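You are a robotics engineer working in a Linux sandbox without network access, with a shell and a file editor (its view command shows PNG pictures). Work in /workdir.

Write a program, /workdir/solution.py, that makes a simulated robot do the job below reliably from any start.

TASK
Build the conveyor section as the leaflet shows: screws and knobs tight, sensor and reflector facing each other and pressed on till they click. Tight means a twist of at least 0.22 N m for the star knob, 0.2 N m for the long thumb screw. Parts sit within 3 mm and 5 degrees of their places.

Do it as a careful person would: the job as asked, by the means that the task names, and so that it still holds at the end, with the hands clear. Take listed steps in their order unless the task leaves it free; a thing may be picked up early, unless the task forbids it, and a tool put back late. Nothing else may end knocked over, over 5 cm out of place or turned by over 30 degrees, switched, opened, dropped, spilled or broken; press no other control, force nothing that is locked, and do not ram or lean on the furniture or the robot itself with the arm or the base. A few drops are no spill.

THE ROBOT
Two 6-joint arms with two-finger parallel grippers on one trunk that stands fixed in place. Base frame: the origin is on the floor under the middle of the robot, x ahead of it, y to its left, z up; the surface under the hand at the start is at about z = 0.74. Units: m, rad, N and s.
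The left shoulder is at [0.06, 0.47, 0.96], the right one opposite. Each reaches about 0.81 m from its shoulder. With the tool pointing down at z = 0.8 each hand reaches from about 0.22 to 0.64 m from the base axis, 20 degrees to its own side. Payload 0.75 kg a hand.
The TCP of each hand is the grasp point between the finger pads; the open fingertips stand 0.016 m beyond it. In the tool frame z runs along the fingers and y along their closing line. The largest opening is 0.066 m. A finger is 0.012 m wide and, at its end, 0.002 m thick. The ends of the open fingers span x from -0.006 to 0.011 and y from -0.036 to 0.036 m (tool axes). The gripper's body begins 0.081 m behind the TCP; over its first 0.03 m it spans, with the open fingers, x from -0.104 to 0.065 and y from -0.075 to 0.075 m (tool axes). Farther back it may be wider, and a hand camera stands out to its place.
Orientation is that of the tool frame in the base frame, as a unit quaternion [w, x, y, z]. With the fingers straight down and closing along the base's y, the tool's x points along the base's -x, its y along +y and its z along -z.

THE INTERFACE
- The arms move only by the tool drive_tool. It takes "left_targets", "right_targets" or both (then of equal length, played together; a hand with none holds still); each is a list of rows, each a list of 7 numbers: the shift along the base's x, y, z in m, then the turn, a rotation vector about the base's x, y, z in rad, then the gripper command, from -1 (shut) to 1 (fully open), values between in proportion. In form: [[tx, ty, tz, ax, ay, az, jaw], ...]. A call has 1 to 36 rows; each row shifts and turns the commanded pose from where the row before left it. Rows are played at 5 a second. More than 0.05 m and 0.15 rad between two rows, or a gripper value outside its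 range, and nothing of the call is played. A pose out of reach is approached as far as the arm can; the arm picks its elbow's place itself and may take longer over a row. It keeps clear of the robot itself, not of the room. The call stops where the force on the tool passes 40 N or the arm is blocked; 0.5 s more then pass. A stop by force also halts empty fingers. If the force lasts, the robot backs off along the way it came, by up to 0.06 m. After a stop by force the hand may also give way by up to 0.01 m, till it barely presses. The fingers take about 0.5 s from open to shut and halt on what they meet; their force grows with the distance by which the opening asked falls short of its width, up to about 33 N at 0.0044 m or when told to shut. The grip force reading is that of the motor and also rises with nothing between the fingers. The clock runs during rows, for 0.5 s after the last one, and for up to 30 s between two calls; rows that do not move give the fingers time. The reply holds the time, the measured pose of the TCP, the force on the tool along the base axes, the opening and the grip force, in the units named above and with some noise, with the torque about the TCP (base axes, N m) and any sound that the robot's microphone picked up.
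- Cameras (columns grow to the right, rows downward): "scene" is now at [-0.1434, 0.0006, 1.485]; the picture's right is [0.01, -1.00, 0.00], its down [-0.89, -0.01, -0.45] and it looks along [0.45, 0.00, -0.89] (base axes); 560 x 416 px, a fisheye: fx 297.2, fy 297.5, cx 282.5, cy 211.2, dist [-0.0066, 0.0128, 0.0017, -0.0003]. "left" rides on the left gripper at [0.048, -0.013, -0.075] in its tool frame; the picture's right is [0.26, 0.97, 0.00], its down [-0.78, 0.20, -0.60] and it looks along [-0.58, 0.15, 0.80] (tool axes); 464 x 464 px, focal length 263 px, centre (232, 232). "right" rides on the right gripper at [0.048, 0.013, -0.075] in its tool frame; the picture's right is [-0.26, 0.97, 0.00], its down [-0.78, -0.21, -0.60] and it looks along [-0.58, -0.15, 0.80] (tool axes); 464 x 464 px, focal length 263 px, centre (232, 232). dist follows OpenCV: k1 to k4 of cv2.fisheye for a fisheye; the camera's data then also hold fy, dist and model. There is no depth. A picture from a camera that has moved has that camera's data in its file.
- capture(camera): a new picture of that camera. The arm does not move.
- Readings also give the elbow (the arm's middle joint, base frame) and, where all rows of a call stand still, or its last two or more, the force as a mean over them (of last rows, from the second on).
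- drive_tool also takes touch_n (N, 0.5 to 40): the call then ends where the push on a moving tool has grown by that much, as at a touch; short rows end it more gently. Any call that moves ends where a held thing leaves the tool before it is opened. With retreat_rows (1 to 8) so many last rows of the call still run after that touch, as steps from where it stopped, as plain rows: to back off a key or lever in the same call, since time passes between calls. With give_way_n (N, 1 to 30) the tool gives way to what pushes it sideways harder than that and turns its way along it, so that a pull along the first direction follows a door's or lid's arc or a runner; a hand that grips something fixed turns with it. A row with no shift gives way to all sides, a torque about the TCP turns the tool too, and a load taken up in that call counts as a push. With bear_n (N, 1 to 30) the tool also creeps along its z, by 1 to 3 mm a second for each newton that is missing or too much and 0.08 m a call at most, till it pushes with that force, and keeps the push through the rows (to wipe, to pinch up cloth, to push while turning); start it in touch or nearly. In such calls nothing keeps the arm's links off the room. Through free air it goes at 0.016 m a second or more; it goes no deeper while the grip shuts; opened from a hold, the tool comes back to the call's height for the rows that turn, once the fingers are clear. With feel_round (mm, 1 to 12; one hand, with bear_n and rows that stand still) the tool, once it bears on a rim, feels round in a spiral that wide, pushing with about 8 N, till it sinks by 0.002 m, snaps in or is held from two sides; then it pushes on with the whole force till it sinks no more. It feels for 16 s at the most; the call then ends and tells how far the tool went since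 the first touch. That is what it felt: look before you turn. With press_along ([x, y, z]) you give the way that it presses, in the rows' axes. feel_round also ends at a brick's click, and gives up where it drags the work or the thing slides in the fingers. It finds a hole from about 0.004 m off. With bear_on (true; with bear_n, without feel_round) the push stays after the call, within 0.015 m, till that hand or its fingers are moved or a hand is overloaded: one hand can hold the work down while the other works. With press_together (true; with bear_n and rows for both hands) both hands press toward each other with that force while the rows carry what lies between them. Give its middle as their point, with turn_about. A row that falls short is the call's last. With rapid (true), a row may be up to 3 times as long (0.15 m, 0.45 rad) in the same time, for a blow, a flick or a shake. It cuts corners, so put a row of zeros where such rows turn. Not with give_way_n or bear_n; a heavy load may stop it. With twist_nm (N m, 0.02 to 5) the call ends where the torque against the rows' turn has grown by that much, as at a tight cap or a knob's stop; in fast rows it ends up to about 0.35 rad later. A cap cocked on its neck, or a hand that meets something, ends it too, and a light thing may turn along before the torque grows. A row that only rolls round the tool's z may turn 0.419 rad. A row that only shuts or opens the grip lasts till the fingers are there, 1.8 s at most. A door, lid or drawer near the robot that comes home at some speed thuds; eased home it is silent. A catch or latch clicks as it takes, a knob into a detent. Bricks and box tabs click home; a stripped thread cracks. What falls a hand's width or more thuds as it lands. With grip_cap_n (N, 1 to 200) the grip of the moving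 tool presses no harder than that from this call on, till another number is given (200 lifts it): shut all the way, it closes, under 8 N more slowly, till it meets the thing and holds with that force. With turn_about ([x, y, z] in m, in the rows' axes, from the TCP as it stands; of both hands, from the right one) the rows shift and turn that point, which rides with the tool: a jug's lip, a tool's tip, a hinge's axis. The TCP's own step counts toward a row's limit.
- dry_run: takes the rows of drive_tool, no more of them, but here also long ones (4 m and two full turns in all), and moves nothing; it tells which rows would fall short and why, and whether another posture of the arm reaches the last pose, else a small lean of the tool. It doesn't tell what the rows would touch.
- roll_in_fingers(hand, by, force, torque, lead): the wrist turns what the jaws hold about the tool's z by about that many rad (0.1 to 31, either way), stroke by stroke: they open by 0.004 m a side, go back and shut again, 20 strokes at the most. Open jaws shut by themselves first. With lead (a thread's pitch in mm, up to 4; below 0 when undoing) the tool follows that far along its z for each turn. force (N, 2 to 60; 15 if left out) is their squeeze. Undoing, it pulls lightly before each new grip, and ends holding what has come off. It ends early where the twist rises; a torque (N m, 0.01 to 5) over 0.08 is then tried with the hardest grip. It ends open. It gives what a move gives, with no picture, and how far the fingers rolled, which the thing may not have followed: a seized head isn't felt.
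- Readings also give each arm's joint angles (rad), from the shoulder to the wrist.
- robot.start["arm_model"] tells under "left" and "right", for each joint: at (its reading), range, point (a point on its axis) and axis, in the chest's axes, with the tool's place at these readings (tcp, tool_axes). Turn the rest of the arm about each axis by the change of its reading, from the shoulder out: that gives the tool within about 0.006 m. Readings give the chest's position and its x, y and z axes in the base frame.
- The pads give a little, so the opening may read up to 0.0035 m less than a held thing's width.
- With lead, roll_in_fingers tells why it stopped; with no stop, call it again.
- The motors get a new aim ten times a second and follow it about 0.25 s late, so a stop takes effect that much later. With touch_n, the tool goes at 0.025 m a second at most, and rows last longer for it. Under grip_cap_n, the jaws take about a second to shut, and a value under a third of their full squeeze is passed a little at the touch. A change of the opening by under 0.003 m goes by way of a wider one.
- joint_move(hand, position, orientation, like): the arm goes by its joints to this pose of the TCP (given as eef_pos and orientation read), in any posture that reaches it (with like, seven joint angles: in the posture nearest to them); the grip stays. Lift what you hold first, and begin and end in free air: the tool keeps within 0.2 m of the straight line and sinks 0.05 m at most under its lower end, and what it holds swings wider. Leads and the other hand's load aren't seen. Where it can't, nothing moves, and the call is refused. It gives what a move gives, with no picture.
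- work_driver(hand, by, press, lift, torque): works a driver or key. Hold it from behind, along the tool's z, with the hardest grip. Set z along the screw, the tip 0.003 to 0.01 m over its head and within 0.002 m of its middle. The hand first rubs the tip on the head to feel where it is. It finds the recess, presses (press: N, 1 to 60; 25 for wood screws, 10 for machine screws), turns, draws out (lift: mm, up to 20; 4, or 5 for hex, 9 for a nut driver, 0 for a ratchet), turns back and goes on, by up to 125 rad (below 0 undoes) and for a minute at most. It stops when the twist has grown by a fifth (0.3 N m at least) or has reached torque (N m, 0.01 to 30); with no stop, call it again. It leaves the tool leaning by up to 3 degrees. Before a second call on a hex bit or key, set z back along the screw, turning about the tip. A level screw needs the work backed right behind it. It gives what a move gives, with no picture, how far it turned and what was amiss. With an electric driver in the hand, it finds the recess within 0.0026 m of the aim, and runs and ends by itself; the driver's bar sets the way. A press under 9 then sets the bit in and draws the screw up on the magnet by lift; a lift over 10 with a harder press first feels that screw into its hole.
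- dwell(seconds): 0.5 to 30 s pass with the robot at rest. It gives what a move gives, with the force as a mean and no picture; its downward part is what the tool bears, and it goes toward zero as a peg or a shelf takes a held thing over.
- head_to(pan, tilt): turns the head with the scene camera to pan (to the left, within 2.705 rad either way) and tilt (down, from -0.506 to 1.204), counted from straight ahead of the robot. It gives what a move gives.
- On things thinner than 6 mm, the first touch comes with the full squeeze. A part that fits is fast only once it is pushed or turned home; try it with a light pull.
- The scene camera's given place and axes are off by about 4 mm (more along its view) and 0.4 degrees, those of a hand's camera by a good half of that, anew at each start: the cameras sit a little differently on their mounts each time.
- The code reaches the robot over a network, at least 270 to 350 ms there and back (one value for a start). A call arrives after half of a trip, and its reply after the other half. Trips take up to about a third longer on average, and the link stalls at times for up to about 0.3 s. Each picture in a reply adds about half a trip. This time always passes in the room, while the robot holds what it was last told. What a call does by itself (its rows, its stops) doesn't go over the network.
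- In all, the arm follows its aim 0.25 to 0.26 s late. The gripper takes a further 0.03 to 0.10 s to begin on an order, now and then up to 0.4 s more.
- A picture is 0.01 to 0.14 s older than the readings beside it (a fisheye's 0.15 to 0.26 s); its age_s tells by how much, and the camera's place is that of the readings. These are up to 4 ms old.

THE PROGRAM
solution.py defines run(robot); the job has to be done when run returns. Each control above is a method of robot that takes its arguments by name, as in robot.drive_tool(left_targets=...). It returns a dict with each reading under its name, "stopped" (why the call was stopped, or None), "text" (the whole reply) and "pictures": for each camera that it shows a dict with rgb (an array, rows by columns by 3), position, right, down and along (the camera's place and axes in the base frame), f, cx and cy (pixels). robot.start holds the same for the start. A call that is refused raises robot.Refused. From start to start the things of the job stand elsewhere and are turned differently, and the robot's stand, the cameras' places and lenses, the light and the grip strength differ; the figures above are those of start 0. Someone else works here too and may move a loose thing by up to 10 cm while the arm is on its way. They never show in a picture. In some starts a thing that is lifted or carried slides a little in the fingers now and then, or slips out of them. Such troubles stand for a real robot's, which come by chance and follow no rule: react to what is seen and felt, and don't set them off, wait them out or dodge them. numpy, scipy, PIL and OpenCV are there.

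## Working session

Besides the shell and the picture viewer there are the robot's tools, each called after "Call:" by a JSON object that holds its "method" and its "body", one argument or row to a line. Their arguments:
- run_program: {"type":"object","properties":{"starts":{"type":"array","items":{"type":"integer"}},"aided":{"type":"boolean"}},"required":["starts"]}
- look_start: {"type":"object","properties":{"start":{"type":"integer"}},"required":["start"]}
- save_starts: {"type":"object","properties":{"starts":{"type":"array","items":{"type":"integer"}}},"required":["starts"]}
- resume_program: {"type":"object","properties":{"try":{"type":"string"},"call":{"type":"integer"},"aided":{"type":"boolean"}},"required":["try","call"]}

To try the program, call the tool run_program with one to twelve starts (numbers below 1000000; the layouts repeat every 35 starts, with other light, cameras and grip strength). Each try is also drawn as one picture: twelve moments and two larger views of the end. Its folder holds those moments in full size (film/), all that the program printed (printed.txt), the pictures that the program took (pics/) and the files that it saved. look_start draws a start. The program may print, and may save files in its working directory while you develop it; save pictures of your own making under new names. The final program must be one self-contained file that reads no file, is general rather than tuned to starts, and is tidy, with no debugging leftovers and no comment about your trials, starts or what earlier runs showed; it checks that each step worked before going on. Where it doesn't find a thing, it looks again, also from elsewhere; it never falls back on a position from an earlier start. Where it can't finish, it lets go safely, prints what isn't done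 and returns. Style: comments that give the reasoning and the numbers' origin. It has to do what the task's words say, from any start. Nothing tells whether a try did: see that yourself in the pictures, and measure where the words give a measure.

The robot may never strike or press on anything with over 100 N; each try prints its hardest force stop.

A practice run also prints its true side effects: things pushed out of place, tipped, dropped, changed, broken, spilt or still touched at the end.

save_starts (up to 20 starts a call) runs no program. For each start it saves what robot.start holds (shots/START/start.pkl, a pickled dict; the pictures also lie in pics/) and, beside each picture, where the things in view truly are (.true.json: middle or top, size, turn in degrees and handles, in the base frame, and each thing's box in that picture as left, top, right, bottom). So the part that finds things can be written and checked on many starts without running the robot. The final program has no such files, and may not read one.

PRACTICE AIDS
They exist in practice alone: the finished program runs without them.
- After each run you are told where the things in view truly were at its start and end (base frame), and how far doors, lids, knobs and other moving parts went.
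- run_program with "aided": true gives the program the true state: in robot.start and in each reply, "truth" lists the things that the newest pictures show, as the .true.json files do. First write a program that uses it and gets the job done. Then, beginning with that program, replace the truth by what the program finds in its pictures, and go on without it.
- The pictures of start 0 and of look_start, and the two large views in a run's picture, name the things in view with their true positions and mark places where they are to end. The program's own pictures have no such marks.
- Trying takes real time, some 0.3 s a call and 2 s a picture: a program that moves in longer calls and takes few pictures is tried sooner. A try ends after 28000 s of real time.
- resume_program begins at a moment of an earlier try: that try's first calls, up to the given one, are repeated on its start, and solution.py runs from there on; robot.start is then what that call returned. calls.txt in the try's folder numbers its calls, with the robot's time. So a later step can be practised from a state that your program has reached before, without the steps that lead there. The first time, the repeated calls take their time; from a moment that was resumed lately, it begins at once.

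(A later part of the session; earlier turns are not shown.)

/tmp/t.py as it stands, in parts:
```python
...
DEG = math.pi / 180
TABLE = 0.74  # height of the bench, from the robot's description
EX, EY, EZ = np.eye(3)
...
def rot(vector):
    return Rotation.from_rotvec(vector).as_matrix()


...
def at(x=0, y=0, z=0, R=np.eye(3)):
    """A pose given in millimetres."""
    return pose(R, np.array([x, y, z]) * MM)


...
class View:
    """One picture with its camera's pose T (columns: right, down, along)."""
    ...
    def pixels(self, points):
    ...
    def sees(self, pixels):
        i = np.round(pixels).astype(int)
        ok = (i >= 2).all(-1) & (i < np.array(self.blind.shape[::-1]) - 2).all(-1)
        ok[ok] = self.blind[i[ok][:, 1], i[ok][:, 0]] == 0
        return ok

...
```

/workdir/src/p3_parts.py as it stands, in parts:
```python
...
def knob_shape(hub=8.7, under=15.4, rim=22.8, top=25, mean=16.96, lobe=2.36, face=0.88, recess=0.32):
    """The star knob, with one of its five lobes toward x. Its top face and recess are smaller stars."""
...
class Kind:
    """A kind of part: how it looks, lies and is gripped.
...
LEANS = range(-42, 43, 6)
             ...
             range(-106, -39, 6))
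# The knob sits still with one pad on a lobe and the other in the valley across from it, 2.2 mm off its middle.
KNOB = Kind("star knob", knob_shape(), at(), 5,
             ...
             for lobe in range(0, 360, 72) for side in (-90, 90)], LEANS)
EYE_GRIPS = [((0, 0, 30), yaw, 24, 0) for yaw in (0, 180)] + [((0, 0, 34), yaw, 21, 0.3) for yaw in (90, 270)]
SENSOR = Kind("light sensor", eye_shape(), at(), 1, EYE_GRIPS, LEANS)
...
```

View /workdir/dev/m.png

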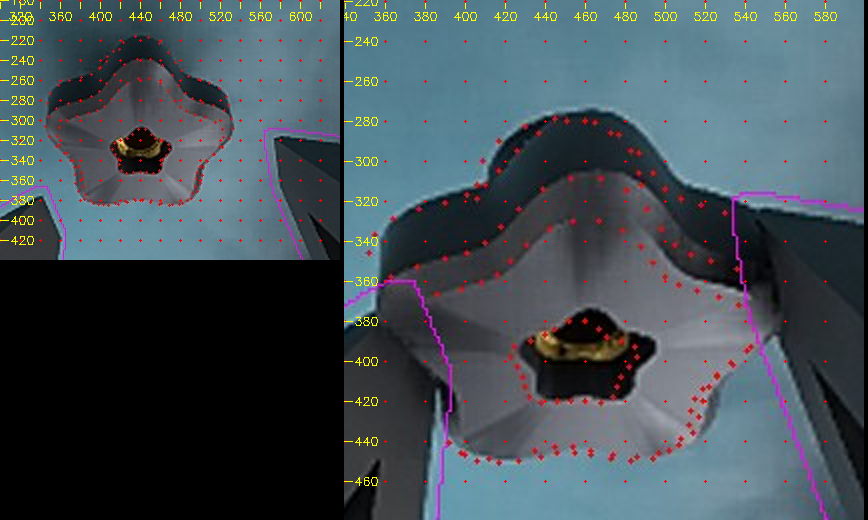

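```bash
cd /workdir; python3 - <<'E'
s=open('src/p3_parts.py').read()
a=s.index('# The knob sits still'); b=s.index('EYE_GRIPS =')
s=s[:a]+'''# The knob is gripped with its axis on the tool's, so that the wrist alone can turn it.
KNOB = Kind("star knob", knob_shape(), at(), 5,
            [(rot(EZ * yaw * DEG) @ (-2.5, 0, 19.5), yaw, 35, 0) for yaw in range(0, 360, 30)], LEANS)
'''+s[b:]
open('src/p3_parts.py','w').write(s)
E
cat > dev/s1.py <<'E'
import json,sys
def shot(S):
    st=pickle.load(open('shots/%d/start.pkl'%S,'rb')); v=View(st['pictures']['scene']); d=json.load(open('shots/%d/pics/000_scene.true.json'%S)); return v,[x for x in d.values() if isinstance(x,list)][0]
def top(v,cell=0.004):
    xs=np.arange(0.9,0.2,-cell); ys=np.arange(0.8,-0.8,-cell); P=np.stack([*np.meshgrid(xs,ys,indexing='ij'),np.full((len(xs),len(ys)),TABLE)],-1)
    return cv2.remap(v.rgb,v.pixels(P).astype(np.float32),None,cv2.INTER_LINEAR)
if __name__=='__main__':
    ims=[top(shot(S)[0])[...,::-1].copy() for S in map(int,sys.argv[1:])]
    for im,S in zip(ims,sys.argv[1:]): cv2.putText(im,S,(3,14),0,0.5,(0,255,255),1)
    cv2.imwrite('dev/m.png',np.vstack([np.hstack(ims[i:i+3]) for i in range(0,len(ims),3)]))
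E
cat src/p*.py dev/dbg.py dev/s1.py > /tmp/t.py; python3 /tmp/t.py 1 2 4 6 7 9 11 13 15 18 21 24 27 31 33
```

```text
(no output)
```

View /workdir/dev/m.png

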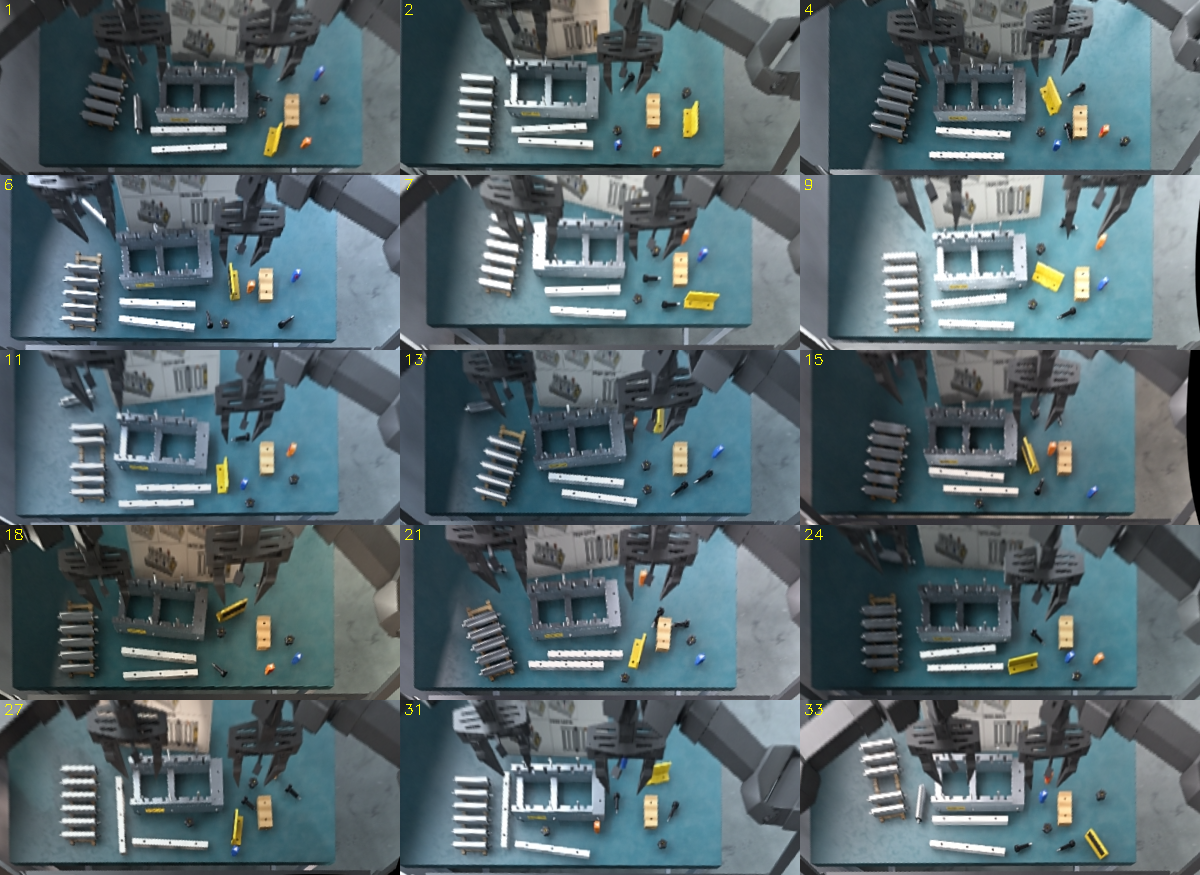

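```bash
cd /workdir; cat > dev/s2.py <<'E'
exec(open('dev/s1.py').read().split("if __name__")[0])
CELL=0.003
XS,YS=np.arange(0.18,0.92,CELL),np.arange(-0.85,0.85,CELL)
GRID=np.stack([*np.meshgrid(XS,YS,indexing='ij'),np.full((len(XS),len(YS)),TABLE)],-1)
def blur(a,s): return cv2.GaussianBlur(a.astype(np.float32),(0,0),s)
def colours(rgb):
    r,g,b=np.moveaxis(np.log(rgb.astype(np.float32)+10),-1,0)
    return np.stack([(r+g+b)/3,(g+b)/2-r,g-b],-1)
def smooth_fill(C,mask,s):
    k=4; small=cv2.resize(np.dstack([C*mask[...,None],mask]).astype(np.float32),None,fx=1/k,fy=1/k,interpolation=cv2.INTER_AREA)
    t=blur(small,s/k)+0.03*blur(small,3*s/k)+1e-4*small.mean((0,1))
    return cv2.resize(t[...,:3]/t[...,3:],C.shape[1::-1])
def cover(rgb,seen,s):
    C=blur(colours(rgb),0.6); ref=np.percentile(C[seen][:,1],85); bare=seen&(C[...,1]>ref-0.12)&(np.abs(C[...,2]-np.median(C[seen&(C[...,1]>ref-0.12)][:,2]))<0.15)
    for _ in range(8):
        bg=smooth_fill(C,cv2.erode(bare.astype(np.uint8),np.ones((3,3)))>0,s); D=C-bg
        odd=np.max([-D[...,1]/0.2,D[...,0]/0.45,-D[...,0]/0.8,np.abs(D[...,2])/0.25],0); bare=seen&(odd<0.4)
    return D,odd,bg
if __name__=='__main__':
    ims=[]
    for S in map(int,sys.argv[1:]):
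        v=shot(S)[0]; px=v.pixels(GRID); rgb=cv2.remap(v.rgb,px.astype(np.float32),None,cv2.INTER_LINEAR); seen=v.sees(px)
        D,odd,bg=cover(rgb,seen,8); im=cv2.resize((odd.clip(0,1)*255).astype(np.uint8)[::-1,::-1],None,fx=0.7,fy=0.7,interpolation=cv2.INTER_AREA); ims.append(im)
    cv2.imwrite('dev/m.png',np.vstack([np.hstack(ims[i:i+3]) for i in range(0,len(ims),3)]))
E
cat src/p*.py dev/dbg.py dev/s2.py > /tmp/t.py; time python3 /tmp/t.py 1 2 4 6 7 9 11 13 15 18 21 24 27 31 33
```

```text
real	0m0.973s
user	0m1.100s
sys	0m0.104s
```

```bash
cd /workdir; ls; wc -l src/*.py dev/*.py; cat mk.sh; cat src/p1_math.py src/p2_vision.py
```

```text
dev
mk.sh
pics
runs
shots
solution.py
src
start0
   119 src/p1_math.py
   282 src/p2_vision.py
   165 src/p3_parts.py
   296 src/p4_robot.py
    53 src/p5_see.py
   205 src/p6_handle.py
    27 dev/base.py
    30 dev/c1.py
    40 dev/c2.py
     6 dev/c3.py
     3 dev/c4.py
    19 dev/c5.py
    19 dev/c6.py
    15 dev/crop.py
    41 dev/d1.py
    16 dev/d2.py
    73 dev/dbg.py
    19 dev/e1.py
    41 dev/e2.py
    24 dev/e3.py
    23 dev/e4.py
    41 dev/e5.py
    23 dev/e6.py
    17 dev/f1.py
    30 dev/f2.py
    15 dev/f3.py
    35 dev/f4.py
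    16 dev/f5.py
     9 dev/f6.py
    10 dev/f7.py
    10 dev/f8.py
     9 dev/g1.py
     5 dev/g2.py
    50 dev/g3.py
    31 dev/kin.py
    19 dev/kin0.py
    14 dev/mont.py
    10 dev/plot.py
    10 dev/s1.py
    24 dev/s2.py
    13 dev/summ.py
    15 dev/summ2.py
   157 dev/vis0.py
    21 dev/x1.py
    42 dev/x2.py
    38 dev/x3.py
    15 dev/x4.py
    16 dev/x5.py
    89 dev/xl.py
  2300 total
#!/bin/bash
# mk.sh out extra...
out=$1; shift
cat /workdir/src/p*.py /workdir/dev/dbg.py "$@" > $out
import math
from functools import cached_property, lru_cache

import cv2
import numpy as np
from scipy.spatial.transform import Rotation

MM = 0.001
DEG = math.pi / 180
TABLE = 0.74  # height of the bench, from the robot's description
EX, EY, EZ = np.eye(3)


# ---------------------------------------------------------------- geometry
# Poses are 4 x 4 matrices in the base frame unless their name says otherwise.

def rot(vector):
    return Rotation.from_rotvec(vector).as_matrix()


def rotvec(matrix):
    return Rotation.from_matrix(matrix).as_rotvec()


def pose(R=np.eye(3), p=(0, 0, 0)):
    T = np.eye(4)
    T[:3, :3], T[:3, 3] = R, p
    return T


def flat(x, y, yaw=0.0, z=TABLE):
    return pose(rot(EZ * yaw), (x, y, z))


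def at(x=0, y=0, z=0, R=np.eye(3)):
    """A pose given in millimetres."""
    return pose(R, np.array([x, y, z]) * MM)


def inv(T):
    return pose(T[:3, :3].T, -T[:3, :3].T @ T[:3, 3])


def carry(T, points):
    return np.asarray(points) @ T[:3, :3].T + T[:3, 3]


def shifted(T, step):
    return pose(T[:3, :3], T[:3, 3] + step)


def nudged(T, d):
    """T shifted by d[:3] and turned about its own origin by d[3:], both in base axes."""
    return pose(rot(d[3:]) @ T[:3, :3], T[:3, 3] + d[:3])


def gap(A, B):
    """The nudge that takes B to A."""
    return np.r_[A[:3, 3] - B[:3, 3], rotvec(A[:3, :3] @ B[:3, :3].T)]


def norm(v):
    return float(np.linalg.norm(v))


def unit(v):
    v = np.asarray(v, float)
    return v / np.maximum(np.linalg.norm(v, axis=-1, keepdims=True), 1e-12)


def heading(T):
    return math.atan2(T[1, 0], T[0, 0])


def wrap(angle):
    return (angle + math.pi) % (2 * math.pi) - math.pi


def angle_between(a, b):
    return math.acos(np.clip(unit(a) @ unit(b), -1, 1))


# ---------------------------------------------------------------- arm kinematics
# Link lengths and joint ranges are those of robot.start["arm_model"]. Joint angles
# here are six, and all count the same way round on both arms.

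SIGN = {"left": 1, "right": -1}
UPPER_ARM, ELBOW_OFFSET, FOREARM, HAND = 0.3, 0.0595, 0.3, 0.1997
JOINT_LOW = np.array([-3.05, -1.81, 0.04, -3.05, -1.83, -3.05])
JOINT_HIGH = np.array([3.05, 1.22, 3.10, 3.05, 2.19, 3.05])
DOWN = np.diag([-1.0, 1.0, -1.0])


def forward(shoulder, q):
    """The tool's pose at joint angles q, and its Jacobian."""
    links = ((2, (0, 0, 0)), (1, (ELBOW_OFFSET, 0, UPPER_ARM)), (1, (0, 0, FOREARM)),
             (2, (0, 0, 0)), (1, (0, 0, 0)), (2, (0, 0, HAND)))
    R, p, points, axes = np.eye(3), shoulder, [], []
    for angle, (axis, link) in zip(q, links):
        points.append(p)
        axes.append(R[:, axis])
        c, s = math.cos(angle), math.sin(angle)
        R = R @ ([[c, -s, 0], [s, c, 0], [0, 0, 1]] if axis == 2 else [[c, 0, s], [0, 1, 0], [-s, 0, c]])
        p = p + R @ link
    return pose(R, p), np.vstack([np.cross(axes, p - np.array(points)).T, np.transpose(axes)])


def inverse(shoulder, T):
    """Joint angles for a tool pose with the elbow up; past its reach the arm is left nearly straight."""
    w = T[:3, 3] - HAND * T[:3, 2] - shoulder
    upper, offset = math.hypot(ELBOW_OFFSET, UPPER_ARM), math.atan2(ELBOW_OFFSET, UPPER_ARM)
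    bend = math.acos(np.clip((w @ w - upper ** 2 - FOREARM ** 2) / (2 * upper * FOREARM), -1, 0.998))
    swing = math.atan2(w[1], w[0])
    pitch = (math.atan2(math.hypot(w[0], w[1]), w[2]) - offset
             - math.atan2(FOREARM * math.sin(bend), upper + FOREARM * math.cos(bend)))
    W = (rot(EZ * swing) @ rot(EY * (pitch + bend + offset))).T @ T[:3, :3]
    return np.array([swing, pitch, bend + offset, math.atan2(W[1, 2], W[0, 2]),
                     math.acos(np.clip(W[2, 2], -1, 1)), math.atan2(W[2, 1], -W[2, 0])])


# ---------------------------------------------------------------- pictures and outlines

class Shape:
    """A thing's outline for edge matching, and the solids that can hide it. Sizes go in as mm."""

    def __init__(self, spacing):
        self.spacing = spacing
        self.points, self.tangents = np.zeros((0, 3)), np.zeros((0, 3))
        self.boxes, self.rods = [], []

    def path(self, *corners):
        for a, b in zip(np.array(corners[:-1], float), np.array(corners[1:], float)):
            count = max(1, round(norm(b - a) / self.spacing))
            along = (np.arange(count)[:, None] + 0.5) / count
            self.points = np.vstack([self.points, (a + (b - a) * along) * MM])
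            self.tangents = np.vstack([self.tangents, np.tile(unit(b - a), (count, 1))])

    def ring(self, centre, radius, axis=2):
        count = max(10, round(2 * math.pi * radius / self.spacing))
        turn = np.arange(count + 1) * 2 * math.pi / count
        circle = np.c_[np.cos(turn), np.sin(turn), 0 * turn] * radius / math.cos(math.pi / count)
        for a, b in zip(np.roll(circle, axis + 1, 1)[:-1] + centre, np.roll(circle, axis + 1, 1)[1:] + centre):
            self.points = np.vstack([self.points, (a + b) / 2 * MM])
            self.tangents = np.vstack([self.tangents, unit(b - a)])

    def box(self, a, b, edges=False):
        low, high = np.minimum(a, b), np.maximum(a, b)
        self.boxes.append((low * MM, high * MM))
        if edges:
            around = [(low[0], low[1]), (high[0], low[1]), (high[0], high[1]), (low[0], high[1])]
            for z in (low[2], high[2]):
                self.path(*[(*c, z) for c in around + around[:1]])
            for c in around:
                self.path((*c, low[2]), (*c, high[2]))

    def rod(self, start, length, radius, axis=2, rims=(), outline=True):
        """A cylinder along one of the thing's axes; rims names the ends (0, 1) that show as edges."""
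        count = max(2, round(length / self.spacing)) if outline else 0
        self.rods.append((np.array(start) * MM, length * MM, radius * MM, axis, count))
        for end in rims:
            self.ring(np.array(start) + np.eye(3)[axis] * length * end, radius, axis)

    def outline(self, eye):
        """Edge points with their tangents; a cylinder's two side lines depend on the eye's place."""
        points, tangents = [self.points], [self.tangents]
        for start, length, radius, axis, count in self.rods:
            along = np.eye(3)[axis]
            out = eye - start - along * (eye - start)[axis]
            cos = min(radius / max(norm(out), 1e-9), 1.0)
            line = start + np.outer((np.arange(count) + 0.5) / max(count, 1) * length, along)
            for side in (-1, 1):
                sideways = side * math.sqrt(1 - cos ** 2) * np.cross(along, unit(out))
                points.append(line + radius * (cos * unit(out) + sideways))
                tangents.append(np.tile(along, (count, 1)))
        return np.vstack(points), np.vstack(tangents)

    def hides(self, points, eye, grow=-0.4 * MM):
        """Which points have one of the solids between them and the eye."""
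        ray = eye - points
        ray = np.where(np.abs(ray) < 1e-9, 1e-9, ray)
        hidden = np.zeros(len(points), bool)
        if self.boxes:
            low, high = np.array(self.boxes).transpose(1, 0, 2)
            t0 = (low - grow - points[:, None]) / ray[:, None]
            t1 = (high + grow - points[:, None]) / ray[:, None]
            hidden |= (np.minimum(t0, t1).max(2).clip(0) < np.maximum(t0, t1).min(2).clip(None, 1)).any(1)
        for start, length, radius, axis, _ in self.rods:
            o, d = np.roll(points - start, -axis - 1, 1), np.roll(ray, -axis - 1, 1)
            a, b = (d[:, :2] ** 2).sum(1), (o[:, :2] * d[:, :2]).sum(1)
            root = np.sqrt((b ** 2 - a * ((o[:, :2] ** 2).sum(1) - (radius + grow) ** 2)).clip(0))
            t0, t1 = (-grow - o[:, 2]) / d[:, 2], (length + grow - o[:, 2]) / d[:, 2]
            enter = np.maximum((-b - root) / a, np.minimum(t0, t1)).clip(0)
            hidden |= enter < np.minimum((-b + root) / a, np.maximum(t0, t1)).clip(None, 1)
        return hidden

    def distance(self, points):
        """Each point's distance from the solids; 0 inside them."""
        nearest = np.full(len(points), np.inf)
        if self.boxes:
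            low, high = np.array(self.boxes).transpose(1, 0, 2)
            outside = np.maximum(low - points[:, None], points[:, None] - high).clip(0)
            nearest = np.sqrt((outside ** 2).sum(2).min(1))
        for start, length, radius, axis, _ in self.rods:
            o = np.roll(points - start, -axis - 1, 1)
            nearest = np.minimum(nearest, np.hypot((np.hypot(o[:, 0], o[:, 1]) - radius).clip(0),
                                                   np.maximum(-o[:, 2], o[:, 2] - length).clip(0)))
        return nearest

    @cached_property
    def bounds(self):
        corners = np.vstack([self.points] + [np.array(box) for box in self.boxes])
        return corners.min(0), corners.max(0)

    @cached_property
    def middle(self):
        return sum(self.bounds) / 2

    @cached_property
    def skin(self):
        """A thinned set of surface points, for collision checks."""
        points = np.vstack([self.outline(self.middle + eye)[0] for eye in np.eye(3)])
        return points[np.unique(np.round(points / 0.008), axis=0, return_index=True)[1]]


class View:
    """One picture with its camera's pose T (columns: right, down, along)."""

    EDGE = 0.02  # the slope of sqrt(brightness) per pixel at which an edge counts half

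    def __init__(self, picture):
        self.rgb = np.asarray(picture["rgb"])
        self.focal = np.array([picture["f"], picture.get("fy", picture["f"])])
        self.centre = np.array([picture["cx"], picture["cy"]]) - 0.5
        self.fisheye = picture.get("dist")
        u, _, v = np.linalg.svd(np.c_[picture["right"], picture["down"], picture["along"]])
        self.T = pose(u @ v, picture["position"])
        self.blind = np.zeros(self.rgb.shape[:2], np.uint8)  # pixels that the fingers cover
        self.screens = []  # (shape, pose) of things known to stand in the view
        # Scaled to a like brightness, and the root evens out the grain of dark and bright parts.
        level = np.percentile(self.rgb[::4, ::4].max(2), 75)
        smooth = cv2.GaussianBlur(np.sqrt(self.rgb.astype(np.float32) * (0.6 / max(level, 30)) + 0.01), (0, 0), 0.7)
        self.gx = cv2.Sobel(smooth, -1, 1, 0, scale=1 / 8)
        self.gy = cv2.Sobel(smooth, -1, 0, 1, scale=1 / 8)
        self.maps = None

    def pixels(self, points):
        P = carry(inv(self.T), points)
        if self.fisheye is None:
            return P[..., :2] / np.maximum(P[..., 2:], 1e-3) * self.focal + self.centre
        radius = np.maximum(np.linalg.norm(P[..., :2], axis=-1, keepdims=True), 1e-9)
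        angle = np.arctan2(radius, P[..., 2:])
        bent = angle * np.polyval([*self.fisheye[::-1], 1], angle ** 2)
        return P[..., :2] / radius * bent * self.focal + self.centre

    def sees(self, pixels):
        i = np.round(pixels).astype(int)
        ok = (i >= 2).all(-1) & (i < np.array(self.blind.shape[::-1]) - 2).all(-1)
        ok[ok] = self.blind[i[ok][:, 1], i[ok][:, 0]] == 0
        return ok

    def normals(self, points, tangents):
        along = unit(self.pixels(points + 1e-4 * tangents) - self.pixels(points))
        return np.stack([-along[..., 1], along[..., 0]], -1)

    def edges(self, shape, T):
        """The visible edge points of a shape at pose T, and their tangents."""
        eye = carry(inv(T), self.T[:3, 3])
        local, tangents = shape.outline(eye)
        points = carry(T, local)
        keep = np.flatnonzero(self.sees(self.pixels(points)))
        keep = keep[~shape.hides(local[keep], eye)]
        for other, where in self.screens:
            if other is not shape or norm(where[:3, 3] - T[:3, 3]) > 0.015:
                back = inv(where)
                keep = keep[~other.hides(carry(back, points[keep]), carry(back, self.T[:3, 3]), grow=0.5 * MM)]
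        return points[keep], tangents[keep] @ T[:3, :3].T

    def match(self, pixels, normals, reach):
        """For each point the offset along its normal to the likeliest parallel edge, and that edge's weight."""
        steps = np.arange(-reach - 1, reach + 1.01, 0.5)
        along = np.c_[normals[:, 1], -normals[:, 0]]
        gx = gy = 0
        for k in (-1.2, 0, 1.2):
            where = ((pixels + k * along)[:, None] + normals[:, None] * steps[:, None]).astype(np.float32)
            gx = gx + cv2.remap(self.gx, where, None, cv2.INTER_LINEAR) / 3
            gy = gy + cv2.remap(self.gy, where, None, cv2.INTER_LINEAR) / 3
        across, beside = (np.linalg.norm(gx * d[:, 0, None, None] + gy * d[:, 1, None, None], axis=2)
                          for d in (normals, along))
        g = (across - beside).clip(0)
        mid = g[:, 1:-1]
        weight = mid ** 2 / (mid ** 2 + self.EDGE ** 2) * (mid > g[:, :-2]) * (mid >= g[:, 2:])
        k = np.argmax(weight * np.exp(-0.5 * (steps[1:-1] / (0.6 * reach)) ** 2), 1)
        row = np.arange(len(pixels))
        a, b, c = g[row, k], g[row, k + 1], g[row, k + 2]
        peak = 0.25 * (a - c) / np.minimum(a - 2 * b + c, -1e-9)
        return steps[k + 1] + peak * (weight[row, k] > 0), weight[row, k]

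    def agreement(self, points, tangents):
        """Mean edge strength under each of several outlines (first axis); quick and blurred, for searching."""
        if self.maps is None:
            self.maps = []
            for turn in np.arange(8) * math.pi / 8:
                c, s = math.cos(turn), math.sin(turn)
                g = (np.linalg.norm(self.gx * c + self.gy * s, axis=2)
                     - 1.5 * np.linalg.norm(self.gy * c - self.gx * s, axis=2)).clip(0)
                self.maps.append(cv2.GaussianBlur(g * g / (g * g + self.EDGE ** 2), (0, 0), 1.6))
            self.maps = np.array(self.maps)
        middle = len(points) // 2
        normals = self.normals(points[middle], tangents)
        bins = np.round(np.arctan2(normals[:, 1], normals[:, 0]) / (math.pi / 8)).astype(int) % 8
        pixels = self.pixels(points)
        seen = self.sees(pixels)
        i = np.round(pixels).astype(int) * seen[..., None]
        return np.where(seen, self.maps[bins, i[..., 1], i[..., 0]], 0.08).mean(1)


class Fit:
    """A pose found by edge matching. score is the share of the outline that met an edge,
    count the number of visible outline points, and sureness the inverse covariance of a nudge."""

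    def __init__(self, T, score=0.0, count=0, sureness=np.zeros((6, 6))):
        self.T, self.score, self.count, self.sureness = T, score, count, sureness


def spread(shift_mm, turn_deg, axes=np.eye(3)):
    """Inverse covariance of a nudge with these deviations along and about the given axes."""
    W = np.zeros((6, 6))
    W[:3, :3] = axes @ np.diag(1 / (np.ones(3) * shift_mm * MM) ** 2) @ axes.T
    W[3:, 3:] = axes @ np.diag(1 / (np.ones(3) * turn_deg * DEG) ** 2) @ axes.T
    return W


def robust_step(J, offsets, weights, reach, prior, pull):
    """Weighted least squares that discounts stray matches. Neighbouring points err alike,
    so each counts as if it were only good to the search reach."""
    step = np.zeros(J.shape[1])
    for _ in range(4):
        w = weights / (1 + ((offsets - J @ step) / (0.4 * reach)) ** 2) / reach ** 2
        step = np.linalg.solve((J.T * w) @ J + prior, (J.T * w) @ offsets + prior @ pull)
    score = np.mean(weights * np.exp(-0.5 * ((offsets - J @ step) / 0.8) ** 2))
    return step, float(score), (J.T * w) @ J


def fit(view, shape, T, prior, expected=None, reaches=(6, 4, 3, 2, 1.5, 1.5)):
    """Pulls a shape from pose T onto the picture's edges, held to the expected pose by the prior."""
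    expected = T if expected is None else expected
    for reach in reaches:
        points, tangents = view.edges(shape, T)
        if len(points) < 12:
            return Fit(T)
        pixels, normals = view.pixels(points), view.normals(points, tangents)
        offsets, weights = view.match(pixels, normals, reach)
        J = np.stack([((view.pixels(points + 1e-5 * e) - pixels) * normals).sum(1) / 1e-5 for e in np.eye(3)], 1)
        J = np.c_[J, np.cross(points - T[:3, 3], J)]
        step, score, sureness = robust_step(J, offsets, weights, reach, prior, gap(expected, T))
        T = nudged(T, step)
    return Fit(T, score, len(points), sureness)


def search(view, shape, T, span, turns, keep=4):
    """The likeliest poses among T slid up to span over the table and turned about the vertical."""
    step = 2.5 * norm(T[:3, 3] - view.T[:3, 3]) / view.focal[0]  # the edge maps are that many pixels wide
    grid = np.arange(-math.ceil(span / step), math.ceil(span / step) + 1) * step
    slides = np.array([(x, y, 0) for x in grid for y in grid])
    middle = carry(T, shape.middle)
    found = []
    for turn in turns:
        turned = pose(rot(EZ * turn), middle) @ shifted(T, -middle)
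        points, tangents = view.edges(shape, turned)
        if len(points) >= 12:
            some = slice(None, None, 1 + len(points) // 160)
            scores = view.agreement(points[some] + slides[:, None], tangents[some])
            for _ in range(keep):
                k = np.argmax(scores)
                found.append((scores[k], turn, slides[k], shifted(turned, slides[k])))
                scores[np.linalg.norm(slides - slides[k], axis=1) < 2.5 * step] = -1
    size = np.ptp(shape.points, axis=0).max() / 2
    chosen = []
    for _, turn, slide, where in sorted(found, key=lambda f: -f[0]):
        if len(chosen) < keep and all(norm(slide - s) + abs(wrap(turn - t)) * size > 2.4 * step for t, s, _ in chosen):
            chosen.append((turn, slide, where))
    return [where for _, _, where in chosen]


def search_aim(view, shape, T, keep=6):
    """The likeliest poses if the camera is aimed up to 7 degrees otherwise than it reads."""
    points, tangents = view.edges(shape, T)
    if len(points) < 12:
        return []
    some, eye = slice(None, None, 1 + len(points) // 250), view.T[:3, 3]
    grid = np.arange(-32, 33, 2.5) / view.focal[0]
    turns = np.array([(a, b, c * DEG) for a in grid for b in grid for c in (-6, -4, -2, 0, 2, 4, 6)])
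    Rs = rot(turns @ view.T[:3, :3].T)
    scores = view.agreement(np.einsum("kij,nj->kni", Rs, points[some] - eye) + eye, tangents[some])
    found = []
    for _ in range(keep):
        k = np.argmax(scores)
        found.append(pose(Rs[k], eye - Rs[k] @ eye) @ T)
        scores[np.linalg.norm((turns - turns[k])[:, :2], axis=1) < 7 / view.focal[0]] = -1
    return found
```

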